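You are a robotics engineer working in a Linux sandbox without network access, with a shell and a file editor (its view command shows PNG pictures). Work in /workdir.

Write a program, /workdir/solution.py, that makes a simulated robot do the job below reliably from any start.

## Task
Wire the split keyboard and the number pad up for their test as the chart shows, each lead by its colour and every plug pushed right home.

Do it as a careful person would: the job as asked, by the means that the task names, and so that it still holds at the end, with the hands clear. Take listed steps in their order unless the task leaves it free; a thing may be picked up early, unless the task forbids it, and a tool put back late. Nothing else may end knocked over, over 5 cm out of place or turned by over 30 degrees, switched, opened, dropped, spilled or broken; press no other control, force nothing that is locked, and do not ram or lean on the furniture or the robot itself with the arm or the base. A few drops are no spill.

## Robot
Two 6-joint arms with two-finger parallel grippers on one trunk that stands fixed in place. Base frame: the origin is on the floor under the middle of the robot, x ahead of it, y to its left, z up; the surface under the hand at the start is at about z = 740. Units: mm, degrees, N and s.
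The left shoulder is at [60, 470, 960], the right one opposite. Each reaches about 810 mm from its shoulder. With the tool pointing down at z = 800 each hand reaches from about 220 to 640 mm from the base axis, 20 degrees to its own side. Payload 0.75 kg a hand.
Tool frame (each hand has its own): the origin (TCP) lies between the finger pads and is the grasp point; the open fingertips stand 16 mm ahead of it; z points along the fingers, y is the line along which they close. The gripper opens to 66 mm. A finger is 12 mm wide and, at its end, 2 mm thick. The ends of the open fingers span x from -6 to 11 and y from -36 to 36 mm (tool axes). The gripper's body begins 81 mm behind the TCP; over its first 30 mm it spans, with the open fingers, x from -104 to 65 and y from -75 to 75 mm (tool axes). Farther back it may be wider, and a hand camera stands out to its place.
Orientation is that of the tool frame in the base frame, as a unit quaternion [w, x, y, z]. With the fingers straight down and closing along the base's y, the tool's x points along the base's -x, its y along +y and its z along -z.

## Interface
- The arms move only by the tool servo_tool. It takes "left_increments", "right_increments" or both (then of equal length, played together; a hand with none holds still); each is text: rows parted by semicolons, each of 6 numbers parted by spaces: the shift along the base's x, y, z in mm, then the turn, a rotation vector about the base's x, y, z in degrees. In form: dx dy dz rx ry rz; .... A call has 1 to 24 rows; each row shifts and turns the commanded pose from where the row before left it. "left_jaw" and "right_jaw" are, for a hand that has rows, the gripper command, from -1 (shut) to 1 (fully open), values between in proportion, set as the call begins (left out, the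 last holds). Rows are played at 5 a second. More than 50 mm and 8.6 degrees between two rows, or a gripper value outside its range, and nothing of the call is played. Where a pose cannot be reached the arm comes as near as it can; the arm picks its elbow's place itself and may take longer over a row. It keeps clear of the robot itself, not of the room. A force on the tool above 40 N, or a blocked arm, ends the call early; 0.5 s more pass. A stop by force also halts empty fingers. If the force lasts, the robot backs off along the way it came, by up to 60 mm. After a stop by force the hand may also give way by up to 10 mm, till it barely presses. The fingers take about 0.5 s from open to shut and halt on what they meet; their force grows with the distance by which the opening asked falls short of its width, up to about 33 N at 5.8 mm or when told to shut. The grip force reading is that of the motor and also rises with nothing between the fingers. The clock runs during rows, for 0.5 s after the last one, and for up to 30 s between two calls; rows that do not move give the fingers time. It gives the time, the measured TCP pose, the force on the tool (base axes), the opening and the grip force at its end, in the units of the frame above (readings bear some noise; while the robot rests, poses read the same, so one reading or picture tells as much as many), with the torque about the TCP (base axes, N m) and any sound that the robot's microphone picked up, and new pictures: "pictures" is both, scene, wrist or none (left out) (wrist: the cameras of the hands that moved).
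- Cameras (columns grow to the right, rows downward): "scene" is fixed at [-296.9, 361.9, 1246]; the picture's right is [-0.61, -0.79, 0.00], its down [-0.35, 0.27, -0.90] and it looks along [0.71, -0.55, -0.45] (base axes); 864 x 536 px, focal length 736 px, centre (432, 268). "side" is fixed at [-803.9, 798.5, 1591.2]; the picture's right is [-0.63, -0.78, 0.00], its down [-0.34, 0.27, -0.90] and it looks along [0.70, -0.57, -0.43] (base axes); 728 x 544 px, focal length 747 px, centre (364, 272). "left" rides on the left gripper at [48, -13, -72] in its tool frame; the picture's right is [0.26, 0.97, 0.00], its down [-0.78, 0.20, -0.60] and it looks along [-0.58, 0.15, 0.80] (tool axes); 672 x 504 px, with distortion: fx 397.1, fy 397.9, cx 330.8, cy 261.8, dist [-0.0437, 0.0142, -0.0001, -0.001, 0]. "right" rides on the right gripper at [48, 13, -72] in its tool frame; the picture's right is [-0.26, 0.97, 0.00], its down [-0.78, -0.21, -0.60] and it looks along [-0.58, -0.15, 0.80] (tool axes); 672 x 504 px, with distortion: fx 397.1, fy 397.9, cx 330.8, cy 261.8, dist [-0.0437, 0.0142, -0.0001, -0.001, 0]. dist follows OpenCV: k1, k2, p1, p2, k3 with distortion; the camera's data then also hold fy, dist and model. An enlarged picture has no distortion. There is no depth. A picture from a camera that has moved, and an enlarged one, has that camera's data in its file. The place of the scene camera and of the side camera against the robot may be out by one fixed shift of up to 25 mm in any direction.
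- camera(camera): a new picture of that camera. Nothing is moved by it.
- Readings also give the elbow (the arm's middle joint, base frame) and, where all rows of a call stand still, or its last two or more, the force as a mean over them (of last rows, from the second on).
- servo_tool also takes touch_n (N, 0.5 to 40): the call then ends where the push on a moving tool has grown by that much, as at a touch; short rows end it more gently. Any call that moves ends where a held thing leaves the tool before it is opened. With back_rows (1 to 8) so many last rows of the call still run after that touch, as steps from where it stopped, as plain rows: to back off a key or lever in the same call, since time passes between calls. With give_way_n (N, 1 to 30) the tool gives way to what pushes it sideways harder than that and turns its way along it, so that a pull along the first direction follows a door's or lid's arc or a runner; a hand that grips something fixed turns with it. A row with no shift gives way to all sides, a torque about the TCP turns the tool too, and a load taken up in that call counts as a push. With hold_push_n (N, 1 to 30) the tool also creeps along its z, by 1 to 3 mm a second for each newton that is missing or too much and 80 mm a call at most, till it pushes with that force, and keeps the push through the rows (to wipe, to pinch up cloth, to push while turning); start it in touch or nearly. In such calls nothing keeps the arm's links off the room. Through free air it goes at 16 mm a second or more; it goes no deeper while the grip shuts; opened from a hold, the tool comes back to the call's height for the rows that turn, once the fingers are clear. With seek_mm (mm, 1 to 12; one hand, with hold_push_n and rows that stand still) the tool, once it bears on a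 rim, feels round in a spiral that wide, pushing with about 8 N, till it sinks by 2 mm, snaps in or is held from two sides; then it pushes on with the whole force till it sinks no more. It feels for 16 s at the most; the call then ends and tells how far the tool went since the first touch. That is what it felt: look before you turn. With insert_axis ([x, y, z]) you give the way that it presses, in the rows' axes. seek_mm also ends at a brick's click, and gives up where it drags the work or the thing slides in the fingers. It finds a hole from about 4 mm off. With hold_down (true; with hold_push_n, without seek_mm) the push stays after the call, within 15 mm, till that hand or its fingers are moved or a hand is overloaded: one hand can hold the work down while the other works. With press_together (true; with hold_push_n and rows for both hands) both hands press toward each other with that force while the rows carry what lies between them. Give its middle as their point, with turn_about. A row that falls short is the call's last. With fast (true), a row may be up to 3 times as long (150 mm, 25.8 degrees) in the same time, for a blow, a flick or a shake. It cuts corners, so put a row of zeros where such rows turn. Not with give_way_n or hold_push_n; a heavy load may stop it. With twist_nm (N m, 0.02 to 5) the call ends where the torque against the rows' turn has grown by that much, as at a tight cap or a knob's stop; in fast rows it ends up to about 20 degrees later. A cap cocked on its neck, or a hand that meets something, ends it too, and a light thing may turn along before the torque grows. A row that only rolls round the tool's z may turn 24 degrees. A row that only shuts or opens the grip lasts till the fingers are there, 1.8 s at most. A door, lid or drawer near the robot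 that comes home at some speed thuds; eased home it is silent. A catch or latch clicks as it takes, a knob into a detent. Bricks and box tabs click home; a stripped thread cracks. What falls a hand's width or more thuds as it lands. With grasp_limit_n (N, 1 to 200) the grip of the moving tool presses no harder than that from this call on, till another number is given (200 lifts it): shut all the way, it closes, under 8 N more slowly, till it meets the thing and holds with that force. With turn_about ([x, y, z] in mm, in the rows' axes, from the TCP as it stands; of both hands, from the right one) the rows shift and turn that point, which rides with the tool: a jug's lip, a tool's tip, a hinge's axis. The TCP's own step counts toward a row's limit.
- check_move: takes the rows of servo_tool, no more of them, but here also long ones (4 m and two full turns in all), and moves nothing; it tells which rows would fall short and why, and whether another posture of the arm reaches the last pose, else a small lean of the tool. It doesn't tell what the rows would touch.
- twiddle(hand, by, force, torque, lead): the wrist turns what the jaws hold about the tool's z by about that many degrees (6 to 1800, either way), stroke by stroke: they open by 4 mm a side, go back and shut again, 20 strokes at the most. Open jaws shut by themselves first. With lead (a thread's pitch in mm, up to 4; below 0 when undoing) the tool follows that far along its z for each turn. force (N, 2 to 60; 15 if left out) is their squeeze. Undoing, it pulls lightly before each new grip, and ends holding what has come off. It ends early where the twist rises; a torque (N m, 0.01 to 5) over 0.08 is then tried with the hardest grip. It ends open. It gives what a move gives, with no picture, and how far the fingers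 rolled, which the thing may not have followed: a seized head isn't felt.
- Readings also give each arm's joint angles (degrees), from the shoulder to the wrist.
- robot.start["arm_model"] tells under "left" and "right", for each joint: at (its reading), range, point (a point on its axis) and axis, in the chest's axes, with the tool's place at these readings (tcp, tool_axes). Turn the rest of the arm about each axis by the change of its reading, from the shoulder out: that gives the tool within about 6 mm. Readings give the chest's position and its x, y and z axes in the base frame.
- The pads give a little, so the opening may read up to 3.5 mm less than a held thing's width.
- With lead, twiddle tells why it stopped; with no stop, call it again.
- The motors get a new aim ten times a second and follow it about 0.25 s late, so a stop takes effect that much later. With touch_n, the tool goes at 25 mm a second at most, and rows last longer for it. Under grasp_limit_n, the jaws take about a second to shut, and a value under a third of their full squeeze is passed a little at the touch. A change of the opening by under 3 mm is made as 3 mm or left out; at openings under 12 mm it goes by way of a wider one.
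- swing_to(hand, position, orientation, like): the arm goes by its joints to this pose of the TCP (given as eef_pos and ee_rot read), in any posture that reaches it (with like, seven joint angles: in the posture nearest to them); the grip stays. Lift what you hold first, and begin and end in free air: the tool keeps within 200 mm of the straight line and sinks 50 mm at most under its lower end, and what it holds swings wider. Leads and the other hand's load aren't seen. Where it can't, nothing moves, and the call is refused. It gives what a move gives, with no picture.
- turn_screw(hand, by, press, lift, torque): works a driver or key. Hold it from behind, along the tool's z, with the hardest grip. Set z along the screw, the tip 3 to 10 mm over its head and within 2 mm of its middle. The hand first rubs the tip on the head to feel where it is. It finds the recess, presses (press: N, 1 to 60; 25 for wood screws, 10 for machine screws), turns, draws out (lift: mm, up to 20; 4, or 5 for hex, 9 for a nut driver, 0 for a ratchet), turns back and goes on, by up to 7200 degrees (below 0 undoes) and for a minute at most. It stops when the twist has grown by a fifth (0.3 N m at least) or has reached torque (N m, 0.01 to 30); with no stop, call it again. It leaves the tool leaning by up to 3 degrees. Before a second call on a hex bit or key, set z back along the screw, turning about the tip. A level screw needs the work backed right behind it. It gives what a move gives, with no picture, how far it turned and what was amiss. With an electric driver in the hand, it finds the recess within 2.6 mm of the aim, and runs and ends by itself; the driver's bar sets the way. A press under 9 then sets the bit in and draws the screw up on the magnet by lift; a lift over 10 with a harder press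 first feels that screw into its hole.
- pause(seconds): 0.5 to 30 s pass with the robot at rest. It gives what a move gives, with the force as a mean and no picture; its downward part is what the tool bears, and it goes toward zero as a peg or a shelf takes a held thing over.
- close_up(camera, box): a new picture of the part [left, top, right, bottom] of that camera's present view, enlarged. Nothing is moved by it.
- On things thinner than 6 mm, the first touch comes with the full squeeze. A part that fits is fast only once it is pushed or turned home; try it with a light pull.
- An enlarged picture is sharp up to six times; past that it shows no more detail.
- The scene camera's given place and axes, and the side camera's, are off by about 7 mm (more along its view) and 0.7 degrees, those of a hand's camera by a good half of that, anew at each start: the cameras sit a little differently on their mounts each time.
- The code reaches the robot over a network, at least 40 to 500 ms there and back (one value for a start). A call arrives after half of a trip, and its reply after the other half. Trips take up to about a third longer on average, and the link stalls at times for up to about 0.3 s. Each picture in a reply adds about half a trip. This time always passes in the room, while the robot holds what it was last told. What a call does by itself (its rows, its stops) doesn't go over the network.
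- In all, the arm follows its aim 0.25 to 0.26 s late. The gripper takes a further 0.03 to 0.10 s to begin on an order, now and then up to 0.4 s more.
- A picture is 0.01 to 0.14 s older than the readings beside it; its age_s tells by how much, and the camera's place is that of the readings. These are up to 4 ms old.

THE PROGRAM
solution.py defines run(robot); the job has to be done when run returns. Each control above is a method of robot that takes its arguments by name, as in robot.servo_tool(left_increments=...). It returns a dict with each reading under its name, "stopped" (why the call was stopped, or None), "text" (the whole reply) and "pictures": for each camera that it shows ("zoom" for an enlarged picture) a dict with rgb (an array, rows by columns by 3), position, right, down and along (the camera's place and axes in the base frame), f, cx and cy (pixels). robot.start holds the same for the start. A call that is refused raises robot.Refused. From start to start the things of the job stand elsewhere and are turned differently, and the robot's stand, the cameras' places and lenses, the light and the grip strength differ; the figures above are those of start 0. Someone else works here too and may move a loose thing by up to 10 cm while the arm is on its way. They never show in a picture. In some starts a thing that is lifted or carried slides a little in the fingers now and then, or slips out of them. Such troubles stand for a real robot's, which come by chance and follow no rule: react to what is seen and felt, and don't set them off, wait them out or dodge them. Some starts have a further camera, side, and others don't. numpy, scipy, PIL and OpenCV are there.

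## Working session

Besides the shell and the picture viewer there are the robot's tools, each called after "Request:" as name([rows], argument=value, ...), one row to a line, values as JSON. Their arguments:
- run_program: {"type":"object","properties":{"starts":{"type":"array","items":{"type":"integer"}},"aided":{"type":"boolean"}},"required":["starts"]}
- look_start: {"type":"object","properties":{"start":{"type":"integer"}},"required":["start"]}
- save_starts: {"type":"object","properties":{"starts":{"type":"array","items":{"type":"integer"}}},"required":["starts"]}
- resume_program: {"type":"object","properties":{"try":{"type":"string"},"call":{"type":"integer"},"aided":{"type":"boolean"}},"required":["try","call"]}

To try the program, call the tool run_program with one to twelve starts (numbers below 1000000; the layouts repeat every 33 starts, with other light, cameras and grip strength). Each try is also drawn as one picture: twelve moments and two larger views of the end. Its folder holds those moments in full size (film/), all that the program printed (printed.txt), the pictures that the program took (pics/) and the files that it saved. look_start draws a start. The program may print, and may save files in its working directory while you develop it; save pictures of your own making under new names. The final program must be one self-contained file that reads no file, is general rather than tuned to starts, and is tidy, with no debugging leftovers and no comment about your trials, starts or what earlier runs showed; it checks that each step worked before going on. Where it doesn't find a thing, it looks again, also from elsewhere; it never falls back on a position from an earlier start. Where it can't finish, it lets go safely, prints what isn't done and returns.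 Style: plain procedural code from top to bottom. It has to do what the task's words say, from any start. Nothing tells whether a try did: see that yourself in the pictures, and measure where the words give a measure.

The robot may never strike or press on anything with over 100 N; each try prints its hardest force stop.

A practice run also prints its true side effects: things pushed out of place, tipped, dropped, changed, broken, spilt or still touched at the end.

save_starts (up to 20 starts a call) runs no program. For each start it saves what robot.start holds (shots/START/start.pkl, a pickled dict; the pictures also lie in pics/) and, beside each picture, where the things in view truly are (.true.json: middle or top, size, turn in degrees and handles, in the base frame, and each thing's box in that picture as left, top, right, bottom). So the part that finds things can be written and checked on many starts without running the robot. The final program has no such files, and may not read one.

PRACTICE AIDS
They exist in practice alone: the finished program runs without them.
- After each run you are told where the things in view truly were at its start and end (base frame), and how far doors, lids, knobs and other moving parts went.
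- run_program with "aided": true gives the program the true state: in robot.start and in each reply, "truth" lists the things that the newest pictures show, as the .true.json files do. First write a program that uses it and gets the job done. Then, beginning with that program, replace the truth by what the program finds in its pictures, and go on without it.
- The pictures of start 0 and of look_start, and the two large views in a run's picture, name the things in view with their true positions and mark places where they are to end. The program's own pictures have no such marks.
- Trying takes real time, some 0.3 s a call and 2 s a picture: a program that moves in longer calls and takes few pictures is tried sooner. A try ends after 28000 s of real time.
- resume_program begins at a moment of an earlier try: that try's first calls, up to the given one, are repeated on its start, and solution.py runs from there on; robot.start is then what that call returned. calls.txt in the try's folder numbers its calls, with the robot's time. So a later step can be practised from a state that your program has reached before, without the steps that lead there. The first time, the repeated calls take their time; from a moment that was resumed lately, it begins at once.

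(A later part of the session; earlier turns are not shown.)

```bash
cd /workdir; sed -n 560,960p tmp/cur.py
```

```text
    model, chest = robot.start['arm_model'][side], np.array(robot.start['chest position'])
    axes = np.array(model['axis'])[JOINTS]
    pose = read_pose(robot.start, side)
    mount = inverse(pose) @ make_view(robot.start['pictures'][side])['pose']
    arm = {'robot': robot, 'side': side, 'axes': axes / norm(axes, axis=1)[:, None],
           'pivots': np.array(model['point'])[JOINTS] + chest, 'rest': np.radians(model['at'])[JOINTS],
           'limits': np.radians(model['range'])[JOINTS].T,
           'tool': frame(Rotation.from_matrix(np.array(model['tool_axes']).T).as_matrix(), model['tcp'] + chest),
           'aim': pose, 'drift': np.zeros(6), 'slack': SLACK, 'offsets': np.zeros(6), 'edges': [], 'least bend': LEAST_BEND, 'wall': -np.inf,
           'snapped': False, 'popped': False, 'stated mount': mount, 'mount': mount, 'view': make_view(robot.start['pictures'][side])}
    note(arm, robot.start)
    return arm


def note(arm, reply):
    """Takes over the readings of a reply. 'read' and 'aim' are poses as the robot counts them; 'pose' and 'joints' are corrected."""
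    side = arm['side']
    arm['read'], arm['width'], arm['force'] = read_pose(reply, side), reply[side + '_width'], np.array(reply[side + '_force'])
    arm['joints'] = joints_for(arm, arm['read'], np.radians(reply[side + '_joint angles'])[JOINTS])[0] + arm['offsets']
    arm['pose'] = pose_for(arm, arm['joints'])[0]


def pose_for(arm, joints):
    """The tool's pose at these joint angles, and how it moves with each of them."""
    pose, axes, pivots = np.eye(4), [], []
    for axis, pivot, swing in zip(arm['axes'], arm['pivots'], turn(arm['axes'] * (joints - arm['rest'])[:, None])):
        axes.append(pose[:3, :3] @ axis)
        pivots.append(place(pose, pivot))
        pose = pose @ frame(swing, pivot - swing @ pivot)
    pose = pose @ arm['tool']
    return pose, np.vstack([np.cross(axes, pose[:3, 3] - pivots).T, np.transpose(axes)])


def difference(start, end):
    """The shift and the turn from one pose to another, in the base's axes."""
    return np.r_[end[:3, 3] - start[:3, 3], turn_vector(end[:3, :3] @ start[:3, :3].T)]


def joints_for(arm, pose, joints):
    """The joint angles for a pose that lie nearest to the given ones, and whether they reach it."""
    scale = np.array([1, 1, 1, 200, 200, 200.0])
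    for _ in range(50):
        now, slope = pose_for(arm, joints)
        miss, slope = difference(now, pose) * scale, slope * scale[:, None]
        if norm(miss) < 0.002:
            break
        damping = np.eye(6) * (1 + 10 * norm(miss))
        joints = np.clip(joints + np.linalg.solve(slope.T @ slope + damping, slope.T @ miss), *arm['limits'])
    return joints, norm(miss) < 0.1


def wrist_room(joints, least):
    """The angle by which the wrist could bend back before it has this least bend; near straight, it would spin round."""
    return joints[4] * np.cos(joints[3]) + 9 * (joints[4] * np.sin(joints[3])) ** 2 - least


def bent(arm, pose, joints, least):
    """The pose, drawn in as far as the elbow needs and tilted back as far as the wrist needs, and its joint angles nearest to these."""
    out = place(pose @ inverse(arm['tool']), arm['pivots'][4]) - arm['pivots'][1]
    pose = moved(pose, min(0, np.sqrt(REACH ** 2 - out[2] ** 2) / norm(out[:2]) - 1) * out * (1, 1, 0))
    for _ in range(5):
        found = joints_for(arm, pose, joints)[0]
        if wrist_room(found, least) > -0.01:
            break
        pose = frame(turn(-0.7 * wrist_room(found, least) * pose_for(arm, found)[1][3:, 2]) @ pose[:3, :3], pose[:3, 3])
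    return pose, found


def posture(arm, pose):
    """The joint angles for a pose, or None if a joint has no room there or the gripper would meet the stand or the wall."""
    x, y, _ = place(pose, GRIPPER).min(0)
    if x < (180 if pose[2, 3] < 800 else 150) or y < arm['wall'] + 5 or abs(heading(pose)) > 160:
        return None
    out, sense = pose[:3, 3] - arm['pivots'][0], arm['axes'][0, 2]
    swing = np.degrees(np.arctan2(out[1], out[0])) * sense
    joints, reached = joints_for(arm, pose, np.radians([swing, 30, 90, 0, 55, swing - sense * heading(pose)]))
    room = np.minimum(joints - arm['limits'][0], arm['limits'][1] - joints).min()
    return joints if reached and room > np.radians(4) and joints[4] > 0 and joints[1] > LEANT_BACK else None


def can_reach(arm, pose):
    joints = posture(arm, pose)
    return joints is not None and wrist_room(joints, arm['least bend']) > np.radians(2)


def route(start, end, stride):
    """Evenly spaced poses up to end; the hand turns about the vertical by way of straight ahead."""
    yaws = np.radians([heading(start), heading(end)])
    first, last = (turn([0, 0, -yaw]) @ pose[:3, :3] for yaw, pose in zip(yaws, (start, end)))
    rest, shift = turn_vector(last @ first.T), end[:3, 3] - start[:3, 3]
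    count = int(max(norm(shift) / stride, np.degrees(abs(yaws[1] - yaws[0]) + norm(rest)) / 8)) + 1
    return [frame(turn([0, 0, np.interp(share, (0, 1), yaws)]) @ turn(share * rest) @ first, start[:3, 3] + share * shift)
            for share in np.arange(1, count + 1) / count]


def play(arm, poses, opening=None, **options):
    """Plays the poses as rows. Gives the reply of the last call."""
    side = arm['side']
    if opening is not None:
        options[side + '_jaw'] = float(np.clip(2 * opening / OPEN - 1, -1, 1))
    for first in range(0, len(poses), 24):
        part = [arm['aim']] + poses[first:first + 24]
        rows = [difference(a, b) * [1, 1, 1, *np.degrees([1, 1, 1])] for a, b in zip(part, part[1:])]
        options[side + '_increments'] = '; '.join(' '.join('%.4f' % value for value in row) for row in rows)
        reply = arm['robot'].servo_tool(**options)
        note(arm, reply)
        halted = reply['stopped'] or 'out of reach' in reply['text']
        arm['aim'] = arm['read'] if halted else part[-1]
        arm['snapped'] |= 'snap' in reply['text']
        arm['popped'] |= 'pop' in reply['text']
        if halted:
            reply['stopped'] = halted
            break
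    return reply


def drifted(pose, drift):
    """A pose shifted along the base's axes and turned about its own."""
    return frame(pose[:3, :3] @ turn(drift[3:]), pose[:3, 3] + drift[:3])


def aim_for(arm, joints, change, push=(0, 0, 0)):
    """What to command so that the soft joints, coming by this change, rest at these angles and give this push."""
    sag = (WEIGHT + push) @ pose_for(arm, joints)[1][:3] / STIFFNESS
    way = np.clip(change / np.radians(0.08), -1, 1)
    return drifted(pose_for(arm, joints - arm['offsets'] + sag + way * arm['slack'] / 2)[0], arm['drift'])


def learn_lag(arm, travel, change):
    """Learns from where the joints have come to rest, after this travel with this last change, how they lag behind their aim."""
    slope = pose_for(arm, arm['joints'])[1]
    aim = joints_for(arm, drifted(arm['aim'], -arm['drift']), arm['joints'])[0] + arm['offsets']
    lag = aim - arm['joints'] - WEIGHT @ slope[:3] / STIFFNESS
    way = np.where(abs(change) > np.radians(0.3), change, travel)
    followed = np.minimum(abs(travel), abs(way)) > np.radians(0.12)
    way = np.sign(np.where(followed, way, lag))
    error = (lag - way * arm['slack'] / 2) * (followed | (abs(lag) > arm['slack'] / 2))
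    far = np.interp(np.degrees(abs(travel).max()), (3, 20), (0, 1))
    drift = arm['drift'] + np.r_[slope[:3] @ error, slope[3:] @ error @ arm['pose'][:3, :3]] * (0.4 + 0.6 * far)
    arm['drift'] = np.clip(drift, -DRIFT, DRIFT)
    arm['slack'] = np.clip(arm['slack'] + error * way * 0.5 * (1 - far), 0.6 * SLACK, 2.5 * SLACK)


def go(arm, *targets, opening=None, stride=45, push=(0, 0, 0), free=True):
    """Moves through the targets; in free air it learns from how the joints lag. Gives the reply."""
    poses, before, joints, start = [arm['aim']], arm['joints'], arm['joints'], arm['pose']
    for target in targets:
        path = joints
        for pose in route(start, target, 100):
            coming, joints = joints, bent(arm, pose, joints, arm['least bend'])[1]
        change, start = joints - coming, target
        for pose in route(poses[-1], aim_for(arm, joints, change, push), stride):
            pose, path = bent(arm, pose, path, 0.7 * LEAST_BEND)
            poses += route(poses[-1], pose, 49)
    reply = play(arm, poses[1:] + poses[-1:], opening)
    if free and not reply['stopped']:
        learn_lag(arm, arm['joints'] - before, change)
    return reply


def settle(arm, target, within, tries=3, point=(0, 0, 0), **options):
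    """Goes to the target and corrects till a point of the tool lies within so much along each axis. Tells whether the way was free."""
    for _ in range(tries):
        if go(arm, target, **options)['stopped']:
            return False
        miss = place(arm['pose'], point) - place(target, point)
        if (abs(miss) < within).all():
            break
    return norm(miss) < 9


def look(arm, point=None, zoom=1.0):
    """A picture of the hand's camera; with a point, enlarged around that."""
    side = arm['side']
    if point is None:
        view = make_view(arm['robot'].camera(camera=side)['pictures'][side])
    else:
        size = np.array(arm['view']['grey'].shape[::-1])
        spot = pixels({**arm['view'], 'pose': arm['pose'] @ arm['mount']}, point)
        corner = np.clip(spot - size / zoom / 2, 0, size - size / zoom)
        box = [int(value) for value in np.r_[corner, corner + size / zoom]]
        view = make_view(arm['robot'].close_up(camera=side, box=box)['pictures']['zoom'])
    view['hand'] = view['pose'] @ inverse(arm['read'] @ arm['stated mount']) @ arm['pose']
    view['pose'] = view['hand'] @ arm['mount']
    view = hiding(view, [place(view['hand'], finger) for finger in both_fingers(FINGER, arm['width'])], 0.4)
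    return view


def fit_offsets(arm):
    """How far the joints stand from their readings, by the edges seen so far: most run along the base's axes."""
    offsets = np.zeros(6)
    for width in np.radians([5, 3, 2, 1.2, 0.8, 0.5, 0.5, 0.4]):
        rows = [np.c_[np.eye(6), offsets] / MISREAD[:, None]]
        for joints, normals, lengths in arm['edges']:
            pose, slope = pose_for(arm, joints + offsets)
            normals = normals @ pose[:3, :3].T
            axes = np.eye(3)[abs(normals).argmin(1)]
            misses = (normals * axes).sum(1)
            weights = np.sqrt(lengths / 100) / np.radians(1) / (1 + (misses / width) ** 2)
            rows.append(np.c_[np.cross(normals, axes) @ slope[3:], misses] * weights[:, None])
        rows = np.vstack(rows)
        offsets = offsets - np.linalg.lstsq(rows[:, :6], rows[:, 6], rcond=None)[0]
    return offsets


def look_square(arm, far):
    """A picture of the hand's camera, whose straight edges up to x = far are first used to correct the joints' readings."""
    view, joints = look(arm), arm['joints'] - arm['offsets']
    normals, lengths = straight_edges(view, far)
    arm['edges'].append((joints, normals @ view['hand'][:3, :3], lengths))
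    arm['offsets'] = fit_offsets(arm)
    arm['joints'], arm['least bend'] = joints + arm['offsets'], LEAST_BEND + max(0, arm['offsets'][4])
    arm['pose'] = pose_for(arm, arm['joints'])[0]
    view.update(hand=arm['pose'], pose=arm['pose'] @ arm['mount'])
    return view


# ---------------------------------------------------------------- the devices

ROW = {'right half': (-8, 452, 0), 'left half': (0, 305, 0), 'number pad': (-8, 178, 0),
       'tester': (0, 0, 0), 'microphone': (0, -167, 0), 'supply': (0, -270, 0)}  # roughly where the faces stand, from the tester's
BENCH = np.array([(-250, -420), (0, 580)])  # the corners of the table before the devices, likewise; a wall stands along its right end
SOCKET_HEIGHT = 780.0
CAPSULE = np.array([(30, 0, 55), (30, 0, 70), (30, 0, 85)])  # the part of the microphone that stands out above the row, from its face
PARK = {'left': (280, 330, 1000), 'right': (280, -470, 1000)}
CARRY = 825.0  # a height of the hand at which it clears the leads and the plugs that are in


def fly(arm, target, opening=None):
    """Takes the empty hand to a pose in free air, over all that lies between."""
    start = arm['pose']
    level = max(900.0, min(start[2, 3], target[2, 3]))
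    near = norm(start[:2, 3] - target[:2, 3]) < 110 and abs(heading(start) - heading(target)) < 30
    over = [moved(pose, (0, max(0, arm['wall'] + 140 - pose[1, 3]), max(0, level - pose[2, 3]))) for pose in (start, target)]
    return go(arm, *[pose for pose, end in zip(over, (start, target)) if not near and norm(pose - end) > 5], target, opening=opening)


def take_arm(job, side):
    """Gives the arm of this side, with the other one out of its way."""
    other = job['arms']['right' if side == 'left' else 'left']
    if norm(other['pose'][:3, 3] - PARK[other['side']]) > 30:
        fly(other, hand_pose(PARK[other['side']]))
    return job['arms'][side]


def calibrate(arm):
    """Finds where the camera sits on the hand, from the fingertips in the mean of some pictures of the table."""
    pictures = []
    for step in range(6):
        x, y, z = PARK[arm['side']]
        fly(arm, hand_pose((x + 20 * step, y - np.sign(y) * 50 * step, z - 20), 0, -15), OPEN)
        pictures.append(look(arm)['soft'])
        if step > 0:
            mount, quality = fit_mount({**arm['view'], 'soft': np.mean(pictures, 0), 'pose': arm['stated mount']}, arm['width'])
            if quality > 0.93 - 0.06 * step:
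                arm['mount'] = mount
                return


def viewpoint(point, tilt):
    """The hand's pose for a look at a point of a face, such that the fingers hide only what is above it."""
    return hand_pose(point + (-30 - tilt, 0, 110 - tilt), 0, tilt)


def serving(job, point, leans=(0,)):
    """The arm, tilt and lean for work on a point near the faces: an arm that is stretched out, or a straight wrist, is hard to steer."""
    def merit(choice):
        side, tilt, lean = choice
        poses = (hand_pose(point + (-45, 0, 10), 0, tilt + 9, lean), hand_pose(point + (-20, 0, 10), 0, tilt, lean), viewpoint(point, tilt))
        postures = [posture(job['arms'][side], pose) for pose in poses]
        if any(joints is None for joints in postures):
            return -200 - tilt - abs(lean) - abs(point[1] - PARK[side][1])
        bend, room = np.degrees([min(joints[2] for joints in postures), wrist_room(postures[0], job['arms'][side]['least bend'])])
        return min(bend, 70) + min(room, 3) - 0.4 * tilt - 0.2 * abs(lean) + 8 * (side == 'left')

    return max(itertools.product(PARK, (20, 25, 30), leans), key=merit)


def find_row(job):
    """Finds the tester, and from it roughly where the other devices stand. Tells whether it was found."""
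    arm = take_arm(job, 'right')
    for x, y in itertools.product((280, 350, 220), (-260, -330, -190)):
        fly(arm, hand_pose((x, y, 920), 0, 10), OPEN)
        face, quality = seek_face(look(arm), face_marks('tester'), frame(origin=(x + 200, y, SOCKET_HEIGHT)), (110, 70, 40))
        job['places'] = {'tester': arm['pose'][:3, 3] - place(inverse(face), arm['pose'][:3, 3])}
        if quality > 0.5 and find_face(job, arm, 'tester', 0, 20):
            job['places'] = {device: job['places']['tester'] + shift for device, shift in ROW.items()}
            arm['wall'] = job['places']['tester'][1] + BENCH[0][1]
            return True
    return False


def bare_marks(job, device):
    """The marks of a face, less the mouths that have a plug in them."""
    taken = [on_face(socket['across'], 0) for socket in job['sockets'] if socket['device'] == device and socket['filled']]
    return [mark for mark in face_marks(device) if all(norm(mark['centre'] - mouth) > 1 for mouth in taken)]


def find_face(job, arm, device, across, tilt):
    """Looks at a device from before a point of its face. Gives the view from there and the face's pose, or None."""
    marks = bare_marks(job, device)
    for back, spread in (((0, 0, 0), (35, 35, 25)), ((-70, 0, 40), (90, 110, 40)), ((-40, 50, 20), (80, 80, 30))):
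        for _ in range(3):
            guess = frame(origin=job['places'][device])
            fly(arm, viewpoint(place(guess, on_face(across, 0)) + back, tilt), OPEN)
            view = look_square(arm, guess[0, 3] + 100)
            face, quality = seek_face(view, marks, guess, spread)
            if quality < 0.55:
                break
            job['places'][device] = face[:3, 3]
            if not any(back) and norm(face[:3, 3] - guess[:3, 3]) < 22:
                return view, face
            back, spread = (0, 0, 0), (20, 20, 20)
    return None


def push_to_rail(job, device):
    """Slides a keyboard back against the rail of its tray, which is to take the push on its plugs."""
    side, tilt, _ = serving(job, job['places'][device])
    arm, tilt = take_arm(job, side), max(tilt, 25)
    if find_face(job, arm, device, 0, tilt) is None:
        return
    hand, force = hand_pose((0, 0, 0), 0, tilt), 7
    hand = moved(hand, job['places'][device] + (0, 0, 3) - place(hand, TOE))
    go(arm, moved(hand, (-25, 0, 10)), moved(hand, (-12, 0, 0)), opening=44)
    go(arm, hand, stride=6, free=False)
    slid = arm['pose'][0, 3] - hand[0, 3]
    for _ in range(20):
        lift = (force > 15) * force / 4  # its front feet may hang over the edge of the tray
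        stopped = go(arm, moved(hand, (slid + 2, 0, 0)), stride=6, push=(force, 0, lift), free=False)['stopped']
        last, slid = slid, arm['pose'][0, 3] - hand[0, 3]
        force = force + 4 if slid < last + 2 else min(force, 11)
        if stopped or force > (23 if job['places'][device][0] + slid < job['places']['tester'][0] - 8 else 15):
            break
    job['places'][device] = job['places'][device] + (slid, 0, 0)
    go(arm, moved(hand, (slid - 12, 0, 0)), moved(hand, (slid - 50, 0, 70)))


def mouth_of(socket):
    return socket['face'] @ frame(origin=on_face(socket['across'], 0))


def shows_mouth(socket, found):
    return any(norm(mark['centre'] - on_face(socket['across'], 0)) < 1 for mark, _ in found)


def survey(job, socket):
    """Looks at a socket with the empty hand that is to serve it, and notes its pose and the look of the face around it."""
    device, marks = socket['device'], bare_marks(job, socket['device'])
    leans = (0,) if 'usb' in socket['kind'] else (0, -6, 6, -12, 12, -18, 18)
    side, tilt, lean = serving(job, job['places'][device] + on_face(socket['across'], 0), leans)
    arm = take_arm(job, side)
    seen = find_face(job, arm, device, socket['across'], tilt)
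    if seen is None:
        return False
    view, face = seen
    views = [look(arm, place(face, on_face(socket['across'], 0)), 2.3), view]
    face, found, _ = fit_face(views, face, marks, (2, 1.5, 1), 0.55, np.r_[10, 10, 10, np.radians([0.7, 0.5, 3])], frame(origin=face[:3, 3]))
    socket.update(side=side, tilt=tilt, lean=lean, face=face)
    if 'patches' not in socket or shows_mouth(socket, found):
        socket['patches'] = face_patches(views, face, marks)
    return True


def face_again(arm, socket):
    """Looks at a surveyed socket and fits its face anew. Gives the enlarged view and whether the mouth is seen empty, or None."""
    fly(arm, viewpoint(mouth_of(socket)[:3, 3], socket['tilt']), OPEN)
    views, expected = [look(arm, mouth_of(socket)[:3, 3], 2.3), look(arm)], level_frame(socket['face'])
    start = vote(views[1], expected, socket['patches'], (15, 15), 3)[0]
    face, found, shown = fit_face(views, start, socket['patches'], (4, 1.5, 1), 0.7, np.r_[8, 5, 5, np.radians([0.7, 0.5, 2])], expected)
    if len(found) < max(3, 0.3 * shown):
        return None
    socket['face'] = face
    return views[0], shows_mouth(socket, found)


def gap_at(socket, view):
    """How far the plug in a socket stands out, where the line of sight to it meets the socket's height, or None if none is seen."""
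    mouth, length = mouth_of(socket), PINS[socket['kind']][0]
    fits = [fit_plug(view, socket['kind'], socket['colour'], mouth @ frame(origin=(-out, 0, 0)),
                     np.r_[4, np.r_[0.3, 0.3, np.radians([0.5, 1, 1])] * (1 + 2 * out / length)])
            for out in np.arange(0, length, 3)]
    pose, quality = max(fits, key=lambda fit: fit[1] * (norm(gap(mouth, fit[0])[1:3]) < 2.5))
    shoulder, eye = (place(inverse(mouth), each[:3, 3]) for each in (pose, view['pose']))
    return shoulder[2] * eye[0] / eye[2] - shoulder[0] if quality > 0.35 and norm(shoulder[1:]) < 2.5 else None


# ---------------------------------------------------------------- finding the plugs on the table

STANDS = list(itertools.product((-10, -24, 0), (460, 300, 120, -60, -240)))  # for overviews: the hand's tilt, its y from the tester's
# Trials in fitting a plug, the likeliest first: how it stands, its roll, the doubt of that and the doubt of its height.
FLAT_TRIALS = (('', 0, 3, 10), ('', -35, 15, 10), ('', 35, 15, 10), (ON_EDGE, 0, 15, 10))
ROUND_TRIALS = (('', 0, 3, 10), ('', 0, 3, 0.5))


def bench(job):
    """The corners of the table before the devices."""
    return job['places']['tester'][:2] + BENCH


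def middle_of(pose):
```

```bash
cd /workdir; sed -n 960,1330p tmp/cur.py
```

```text
def middle_of(pose):
    return place(pose, MIDDLE)


def row_line(job, y):
    """How far ahead the devices' faces stand at this place along the row."""
    return np.min([np.where(abs(y - middle) < 76, x, job['places']['tester'][0]) for x, middle, _ in job['places'].values()], 0)


def is_low(job, y):
    """Whether the keyboards on their tray stand at this place along the row, or else the taller boxes."""
    return y > job['places']['tester'][1] + 115


def filled_at(job):
    """Where along the row plugs are in."""
    return np.array([mouth_of(socket)[1, 3] for socket in job['sockets'] if socket['filled']])


def mate_of(job, socket):
    return next(other for other in job['sockets'] if other['colour'] == socket['colour'] and other is not socket)


def spots_near(job, view, socket, point, radius):
    """Where plugs of a socket's colour seem to lie within a radius of a point: (score, pose), the best first."""
    low, high = np.clip(point[:2] + np.outer((-1, 1), (1, 1)) * (radius + 60), *(bench(job) + [(-50, 0), (70, 50)]))
    spots = spot_plugs(view, socket['kind'], socket['colour'], np.int32(low), np.int32(high))
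    return [(score, pose) for score, pose in spots if norm(middle_of(pose)[:2] - point[:2]) < radius]


def best_fit(view, colour, kinds, guesses):
    """The plug that the view bears out best, of these kinds and near one of these poses, or None."""
    fits = []
    for kind, guess in itertools.product(sorted(kinds), guesses):
        for rank, (stance, roll, roll_doubt, height_doubt) in enumerate(FLAT_TRIALS if 'usb' in kind else ROUND_TRIALS):
            start = guess @ frame(turn([np.radians(roll - roll_of(guess)), 0, 0]))
            pose, quality = fit_plug(view, kind + stance, colour, start, np.r_[10, 10, height_doubt, np.radians([roll_doubt, 3, 10])])
            if colour == 'black':  # its rim shines, so it looks smaller and farther than it is; a shadow has no bright pin
                sight, lines = view['pose'][:3, 3] - middle_of(pose), np.linspace([(2, 0, 0), (-4, 0, 0)], [(8, 0, 0), (-20, 0, 0)], 9)
                pose = moved(pose, 0.026 * (not rank) * sight)
                pin, body = sample(view['grey'], pixels(view, place(pose, lines))).mean(0)
                if sight @ pose[:3, 0] > -0.6 * norm(sight):
                    quality *= np.interp((pin + 10) / (body + 10), (1.1, 1.5), (0.5, 1))
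            height = middle_of(pose)[2] - BODIES[kind + stance][1] / 2 - TABLE
            quality -= 0.08 * bool(rank) + np.interp(height, (-20, -5, 9, 30), (0.6, 0, 0, 0.4))
            if abs(roll_of(pose)) < 47:
                fits.append((quality, {'colour': colour, 'kind': kind + stance, 'pose': pose}))
    quality, plug = max(fits, key=lambda fit: fit[0], default=(0, None))
    return plug if quality > 0.48 else None


def poses_near(pose, unsure):
    """A plug's pose both ways round and, if it is unsure, also shifted and turned a little."""
    steps = [(0, 0, 0)] + list(itertools.product((-9, 0, 9), (-3.5, 3.5), (-8, 8))) * int(unsure)
    return [pose @ frame(turn([0, 0, np.radians(yaw + about)]), MIDDLE + (along, across, 0)) @ frame(origin=-MIDDLE)
            for along, across, yaw in steps for about in (0, 180)]


def over(job, point, side):
    """Takes a hand, if it can the one of this side, to where its camera looks down on a point of the table. Gives its arm, or None."""
    x, y = np.clip(point[:2], bench(job)[0] + (0, 100), (row_line(job, point[1]) - 45, np.inf))
    poses = [backed(hand_pose((max(x, 225), y, 885), yaw, tilt), back, 0)
             for tilt, back in ((-15, 5), (0, 15), (15, 45), (30, 90)) for yaw in (0, 45, -45)]
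    if not can_reach(job['arms'][side], poses[3]):
        side = 'left' if y > 0 else 'right'
    for pose in poses:
        if can_reach(job['arms'][side], pose):
            fly(take_arm(job, side), pose, OPEN)
            return job['arms'][side]
    return None


def look_down_on(job, socket, point, radius):
    """Looks from above for a socket's plug near a point. Gives the plug, with the clutter around it, or None."""
    arm, mate = over(job, point, socket['side']), mate_of(job, socket)
    if arm is None:
        return None
    view, kinds = look(arm), {socket['kind'], socket['kind'] if mate['filled'] else mate['kind']}
    spots = spots_near(job, view, socket, point, radius)
    for score, guess in spots[:3]:
        middle = middle_of(guess)
        if mate['filled'] and norm(middle[:2] - mouth_of(mate)[:2, 3]) < 75 and abs((heading(guess) + 90) % 180 - 90) < 20:
            continue
        if len(kinds) == 1 and not mate['filled'] and mate['plug'] and norm(middle - middle_of(mate['plug']['pose'])) < 45:
            continue
        if norm(middle[:2] - point[:2]) > 55:
            socket['hints'].append((1 + score, middle, 50))
            continue
        near = look(arm, middle, 2.5)
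        plug = best_fit(near, socket['colour'], kinds, poses_near(guess, score < 0.6))
        if plug and len(kinds) > 1:  # give the lead's other plug the same start
            plug = best_fit(near, socket['colour'], kinds, [guess, plug['pose']])
        if plug and plug['kind'].startswith(socket['kind']):
            return {**plug, 'clutter': clutter_around(plug, [near, view]), 'cover': cover_on(near, plug['kind'], plug['pose'])}
    return None


def overview(job, sockets, tilt, y):
    """Looks at a part of the table from high up, and notes for these sockets where their plugs may lie."""
    centre = job['places']['tester'] + (-200, y, 0)
    arm = take_arm(job, 'left' if centre[1] > 0 else 'right')
    fly(arm, hand_pose((max(centre[0], 230), centre[1], 1000), 0, tilt), OPEN)
    view = look(arm)
    for socket in sockets:
        outward = np.sign(mouth_of(socket)[1, 3] - mouth_of(mate_of(job, socket))[1, 3])
        for score, pose in spots_near(job, view, socket, centre + (80, 0, 0), 260)[:4]:
            beyond = outward * (pose[1, 3] - mouth_of(socket)[1, 3])
            socket['hints'].append((score + np.clip(beyond + 90, -200, 0) / 400, middle_of(pose), 55))


def find_plug(job, socket):
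    """Looks for a socket's free plug: where it was last seen, and then all over the table. Gives the plug, or None."""
    last, socket['plug'] = socket['plug'], None
    expected = (last['pose'] if last else mouth_of(socket))[1, 3] - job['places']['tester'][1]
    stands = sorted(STANDS, key=lambda stand: abs(stand[1] - expected) + 8 * abs(stand[0] + 10))
    hints, tried = socket['hints'], []
    if last:
        hints.append((2, middle_of(last['pose']), 130))
    while not socket['plug'] and len(tried) < 12 and (hints or stands):
        hints.sort(key=lambda hint: hint[0])
        if stands and (not hints or hints[-1][0] < 0.3 + 0.02 * len(stands)):
            overview(job, [socket], *stands.pop(0))
            continue
        _, point, radius = hints.pop()
        if all(norm(point - other) > 25 for other in tried):
            tried.append(point)
            socket['plug'] = look_down_on(job, socket, point, radius)
    hints.clear()
    return socket['plug']


# ---------------------------------------------------------------- taking plugs up and laying them down
# A grip: how far behind its shoulder a plug is held, the hand's tilt, its lean to the side, whether it is turned
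# about, and the room between the plug and each open finger.

HOLD = 17.0  # how far behind its shoulder a plug is best held


def clutter_points(plug):
    return place(level_frame(plug['pose']), np.c_[plug['clutter'], np.zeros(len(plug['clutter']))])


def make_grip(plug, behind, tilt, lean=0, turned=0):
    """A grip whose open fingers keep inside the clutter around the plug; 'squeeze' tells how tight that is."""
    width = BODIES[plug['kind']][0] if behind < BODY + 5 else CORD + 1
    along, across = plug['clutter'].T
    gaps = [sign * across[(abs(along + behind) < 7) & (sign * across > width / 2 + 3 * (behind > BODY))] - width / 2 for sign in (1, -1)]
    gaps = np.array([np.sort(np.r_[each, np.full(9, 99)])[8] for each in gaps])
    left, right = np.clip(gaps - 2, 3, 6.5 if abs(lean) < 20 else 4)
    return {'behind': behind, 'tilt': tilt, 'lean': lean, 'turned': turned, 'width': width,
            'opening': width + left + right, 'aside': (left - right) / 2,
            'squeeze': np.clip(9 - gaps, 0, 6).sum() + 16 * is_covered(plug['cover'], behind)}


def backed(hand, back, up):
    """The hand drawn back and up, square to the line along which its fingers close."""
    ahead = np.cross(hand[:3, 1], (0, 0, 1))
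    return moved(hand, (up * np.cross(ahead, hand[:3, 1]) - back * ahead) / norm(ahead))


def grasp_pose(kind, pose, grip):
    """The hand's pose for a grip on a plug that lies at this pose, with the open fingertips just down on the table."""
    askew = np.degrees(np.arcsin(pose[2, :2])) * (1, 'usb' in kind)  # its cord may hold it tipped or rolled
    pitch, roll = np.clip(askew, (-18, -24), (18, 24)) * (abs(askew) > 6) * (grip['behind'] < BODY) * np.cos(np.radians(grip['turned']))
    hand = hand_pose((0, 0, 0), heading(pose) + grip['turned'], grip['tilt'] + pitch, grip['lean'] + roll)
    hand = moved(hand, place(level_frame(pose), (-grip['behind'], grip['aside'], 0)) - place(hand, PINCH))
    lowest = place(hand, np.vstack(both_fingers(FINGER[:4], grip['opening'])))[:, 2].min()
    return backed(hand, 0, middle_of(pose)[2] - BODIES[kind][1] / 2 - abs(askew[1]) / 12 - lowest)


def meets_microphone(job, hand):
    capsule = place(inverse(hand), job['places']['microphone'] + CAPSULE)
    return (abs(capsule - (-20, 0, -160)) < (95, 85, 95)).all(1).any()


def can_take(job, side, kind, pose, grip):
    """Whether a hand can come down on a plug with this grip, clear of the table, the devices and the plugs that are in."""
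    hand = grasp_pose(kind, pose, grip)
    x, y, z = place(hand, np.vstack(both_fingers(FINGER, grip['opening']) + [GRIPPER, CAMERA])).T
    room = row_line(job, y) - x - 5
    room -= 42 * ((abs(y[:, None] - filled_at(job)) < 24).any(1) & (z > TABLE + 15))
    return (room[z < TABLE + np.where(is_low(job, y), 62, 88)].min() > 0 and place(hand, GRIPPER)[:, 2].min() > TABLE + 15
            and not meets_microphone(job, hand)
            and all(can_reach(job['arms'][side], backed(hand, *way)) for way in ((0, 0), (15, 32), (0, 70))))


def look_close(job, arm, socket, hand):
    """Looks at a socket's plug from a pose of the hand just over it and fits it anew. Tells whether it still lies there."""
    plug = socket['plug']
    fly(arm, hand, 45)
    view = look(arm, middle_of(plug['pose']), 1.6)
    guesses = [moved(plug['pose'], middle_of(pose) - middle_of(plug['pose']))
               for _, pose in spots_near(job, view, socket, middle_of(plug['pose']), 35)[:2]]
    for farther in (0, -0.06, 0.06):
        seen = best_fit(view, plug['colour'], {socket['kind']},
                        [moved(pose, farther * (middle_of(pose) - view['pose'][:3, 3])) for pose in guesses + [plug['pose']]])
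        if seen:
            plug.update(seen)
            return True
    return False


def let_go(arm, width):
    """Eases the push off, opens the fingers just enough and takes them away upward."""
    hand = arm['pose']
    go(arm, hand, free=False)
    play(arm, [arm['aim']] * 2, width + 12)
    go(arm, backed(hand, 2, 20), backed(hand, 20, 75), stride=20)


def holds(arm, plug):
    return -4.5 < arm['width'] - plug['grip']['width'] < (0.5 if plug['grip']['behind'] < BODY else 1.5)


def note_drawn(job, socket, y):
    """Notes that a socket's plug was drawn this far to the left, and where that has taken the lead's other plug."""
    socket['draw'], other = None, mate_of(job, socket)['plug']
    if other:
        other['pose'][1, 3] = max(other['pose'][1, 3], y - LEADS[socket['colour']])


def draw_along(job, arm, socket):
    """Draws a lead to the left by its held plug, so that its other plug passes under the leads that are in."""
    hand = arm['pose']
    x = np.clip(hand[0, 3], 270, row_line(job, hand[1, 3]) - 85)
    poses = [frame(hand[:3, :3], (x, y, hand[2, 3])) for y in np.arange(socket['draw'] - 7, hand[1, 3], -15)]
    go(arm, next((pose for pose in poses if can_reach(arm, pose)), hand), stride=20)
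    note_drawn(job, socket, arm['pose'][1, 3])


def pick_up(job, side, socket, grip):
    """Takes a socket's plug off the table and lifts it. Tells whether it is in the fingers."""
    arm, plug = take_arm(job, side), socket['plug']
    plug['grip'], kind, roll = grip, plug['kind'], roll_of(plug['pose'])
    hand = grasp_pose(kind, plug['pose'], grip)
    if not look_close(job, arm, socket, backed(hand, 15 - max(0, grip['behind'] - 25) * np.cos(np.radians(grip['turned'])), 32)):
        return False
    if plug['kind'] != kind or (abs(roll_of(plug['pose']) - roll) > 12 and not can_take(job, side, kind, plug['pose'], grip)):
        return False
    hand = grasp_pose(kind, plug['pose'], grip)
    if not settle(arm, backed(hand, 0, 17), 1.5, 2, opening=grip['opening']):
        return False
    go(arm, backed(hand, 0, -3.5), stride=3.5, free=False)
    go(arm, moved(arm['pose'], (0, 0, 0.4)), free=False)
    play(arm, [arm['aim']] * 4, 0)
    plug['held'] = inverse(arm['pose']) @ plug['pose']
    if not holds(arm, plug):
        let_go(arm, grip['opening'] - 10)
        return False
    along, across = plug['clutter'].T
    beside = (along > 5 - grip['behind']) & (along < PINS[kind][0]) & (abs(across) < BODIES[kind][0] / 2 + 4)
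    if min(np.sum(beside & (across > 0)), np.sum(beside & (across < 0))) > 12 or is_covered(plug['cover']):  # it lies under a lead
        back = np.r_[-along[beside], plug['cover']].max() + PINS[kind][0]
        hand = moved(hand, plug['pose'][:3, 0] * (-back, -back, 0) + (0, 0, 2))
        go(arm, hand, stride=10, free=False)
    go(arm, backed(hand, 0, CARRY - hand[2, 3] if grip['behind'] < BODY else 35), stride=20)
    return holds(arm, plug)


def put_down(arm, plug, pose, lean=0):
    """Lays the held plug on the table, placed and turned as the pose is."""
    hand = grasp_pose(plug['kind'], pose, {**plug['grip'], 'lean': lean, 'aside': 0, 'opening': plug['grip']['width']})
    go(arm, moved(hand, (0, 0, arm['pose'][2, 3] - hand[2, 3])), moved(hand, (0, 0, 16)), stride=25)
    for height in range(8, -17, -4):
        stopped = go(arm, moved(hand, (0, 0, height)), stride=3, free=False)['stopped']
        if stopped or arm['pose'][2, 3] > hand[2, 3] + height + 2.5 or arm['force'][2] > 12:
            break
    go(arm, moved(arm['pose'], (0, 0, 1.5 + abs(lean) / 10)), free=False)
    let_go(arm, plug['grip']['width'])
    plug['pose'] = pose


def laid(x, y, z, yaw):
    return frame(turn([0, 0, np.radians(yaw)]), (x, y, z)) @ frame(origin=-MIDDLE)


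def free_places(job, socket):
    """Places on the table where the hand that serves a socket could take its plug, the best first."""
    plug, mate, (low, high) = socket['plug'], mate_of(job, socket), bench(job)
    clutter, filled = clutter_points(plug)[::4], filled_at(job)
    grip = make_grip({**plug, 'clutter': np.zeros((0, 2)), 'cover': np.zeros(0)}, HOLD, socket['tilt'])
    old, goal, ranked = middle_of(plug['pose']), mouth_of(socket)[:3, 3] - (120, 0, 0), []
    penned = np.sum(filled < old[1]) % 2 and old[0] > high[0] - 170  # inside the loop of a lead, which it must not drag along
    limits = (90, 45, 20) if plug['kind'] == socket['kind'] else (0,)  # to its heading; straight ahead, the hand has most room to lean
    for x, y, most in itertools.product(np.arange(280, high[0] - 50, 15), np.arange(low[1] + 120, high[1] - 50, 20), limits):
        new = laid(x, y, old[2], np.clip(heading(plug['pose']), -most, most))
        way, around = middle_of(new) - old, place(inverse(new), clutter)
        crowd = np.sum((abs(around[:, 0] + 12) < 32) & (abs(around[:, 1]) < 24))
        crossings = np.sum((filled - y) * (filled - goal[1]) < 0) * (x > high[0] - 170)
        taut = mate['filled'] and norm(place(new, (-60, 0, 0)) - mouth_of(mate)[:3, 3] + (60, 0, 0)) > LEADS[plug['colour']] - 100
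        buckled = way @ plug['pose'][:3, 0] < -80 and new[:3, 0] @ plug['pose'][:3, 0] > 0.6
        cost = norm(way) + 0.6 * norm(middle_of(new) - goal) + 20 * np.sqrt(crowd) + (90 - most) / 2 + 150 * (crossings + taut + buckled)
        cost += 3 * penned * max(0, high[0] - 115 - x)
        if norm(way) > 25:
            ranked.append((cost + (15 + 15 * socket['moves']) * job['chance'].random(), new))
    socket['moves'] += 1
    ranked.sort(key=lambda entry: entry[0])
    for swings, count in (((-25, 25, 0), 90), ((0,), 600)):  # its cord may swing a plug round when it is let go
        for _, new in ranked[:count]:
            away = np.sign(new[1, 3] - job['arms'][socket['side']]['pivots'][0, 1])
            if all(can_take(job, socket['side'], plug['kind'], moved(new, shift) @ frame(turn([0, 0, np.radians(swing)])), grip)
                   for swing in swings for shift in ((-15, 0, 0), (15, 30 * away, 0))):
                yield new


def far_places(job, socket):
    """Places for a socket's plug so far to the left that its lead is drawn through, the best first."""
    old, high = middle_of(socket['plug']['pose']), bench(job)[1]
    others = [middle_of(other['plug']['pose']) for other in job['sockets'] if other['plug'] and other is not socket and not other['filled']]
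    spots = [np.array((x, min(socket['draw'], high[1] - 50), old[2])) for x in np.arange(280, high[0] - 70, 15)]
    spots.sort(key=lambda spot: abs(spot[0] - old[0]) - 3 * min([80] + [norm(spot - other) for other in others]))
    return [laid(*spot, yaw) for yaw in (90, 60) for spot in spots]


def move_plug(job, socket, places, missed):
    """Lays a socket's plug on the first of these places that a hand can take it to. Tells whether any hand got at it.

    A flat plug that stands on edge is rolled over on the way: the hand takes its cord leaning one way and lays it down leaning the other.
    """
    plug, ways = socket['plug'], []
    sense = socket['sense'] * (plug['kind'] != socket['kind'])
    leans = (0, 15, -15, 30, -30) if sense else (0, 8, -8, 15, -15)
    for behind, tilt, lean, turned in itertools.product((HOLD, 9, 24, 39, 47), (20, 5, 30, -10), leans, (0, 180)):
        grip, roll = make_grip(plug, behind, tilt, lean, turned), -sense if turned else sense
        cost = grip['squeeze'] + abs(lean) / 3 + abs(tilt - 20 * (not sense)) / 20 + turned / 60 + abs(behind - HOLD) / 10
        cost += sum(8 * (abs(behind - other) < 10) for other in missed) + len(missed) * job['chance'].random()
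        cost += 0.6 * roll * lean * (behind > BODY)
        ways += [(cost + (side != socket['side']), side, grip, 43 * roll) for side in PARK]
    ways = (way[1:] for way in sorted(ways, key=lambda way: way[0]) if can_take(job, way[1], plug['kind'], plug['pose'], way[2]))
    ways = list(itertools.islice(ways, 16))
    for new in itertools.islice(places, 60 if ways else 0):
        for side, grip, lean in ways:
            if can_take(job, side, plug['kind'], new, {**grip, 'lean': lean}):
                if pick_up(job, side, socket, grip):
                    put_down(job['arms'][side], plug, new, lean)
                    socket['sense'] *= -1 if sense else 1  # if its cord stands it up again, the other way is the right one
                    missed.clear()
                else:
                    missed.append(grip['behind'])
                return True
    return False


def sweep_spot(job, plug, swept):
    """How far behind a plug to sweep its cord: the nearest place not yet tried where the fingers can get at it."""
    def cost(behind):
        x, y, _ = place(plug['pose'], (-behind, 0, 0))
        return behind + 200 * max(x > row_line(job, y) - 3, np.any(abs(y - filled_at(job)) < 32)) + 70 * swept.count(behind)

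    swept.append(min((34, 48, 62, 90, 120, 150, 180), key=cost))
    return swept[-1]


def sweep(job, socket, behind):
    """Sweeps a plug that no hand can take toward the middle of the table, with the shut fingertips set down beside its cord.

    Tells whether a hand could reach there.
    """
    plug, spot = socket['plug'], place(socket['plug']['pose'], (-behind, 0, 0))
    room, low = row_line(job, spot[1]) - spot[0], is_low(job, spot[1])
    way, tilts, length = (-1, (40, 32, 25), 70 - room) if room < spot[0] - 230 else (1, (-15, -25, -32), 280 - spot[0])
    others = clutter_points(plug) - middle_of(plug['pose'])
    free = np.sort(np.r_[way * others[(abs(others[:, 1]) < 22) & (way * others[:, 0] > 12), 0], np.full(9, 200)])[8] - 20
    length = max(np.clip(free, length - 24, length), 25)
    stances = [(0, tilt, 0) for tilt in tilts]
    if room < 20 and not low:  # turned sideways, the fingertips are a wedge that gets between the cord and a box
        stances = [(90 * sign, tilt, -30 * sign) for tilt in (0, 12, -12) for sign in (1, -1)] + stances

    def hand_at(stance):
        hand, (x, y, z) = hand_pose((0, 0, 0), *stance), place(plug['pose'], (-behind, 0, -BODIES[plug['kind']][1] / 2))
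        tips = place(hand, np.vstack(both_fingers(FINGER[:4], 0)))
```

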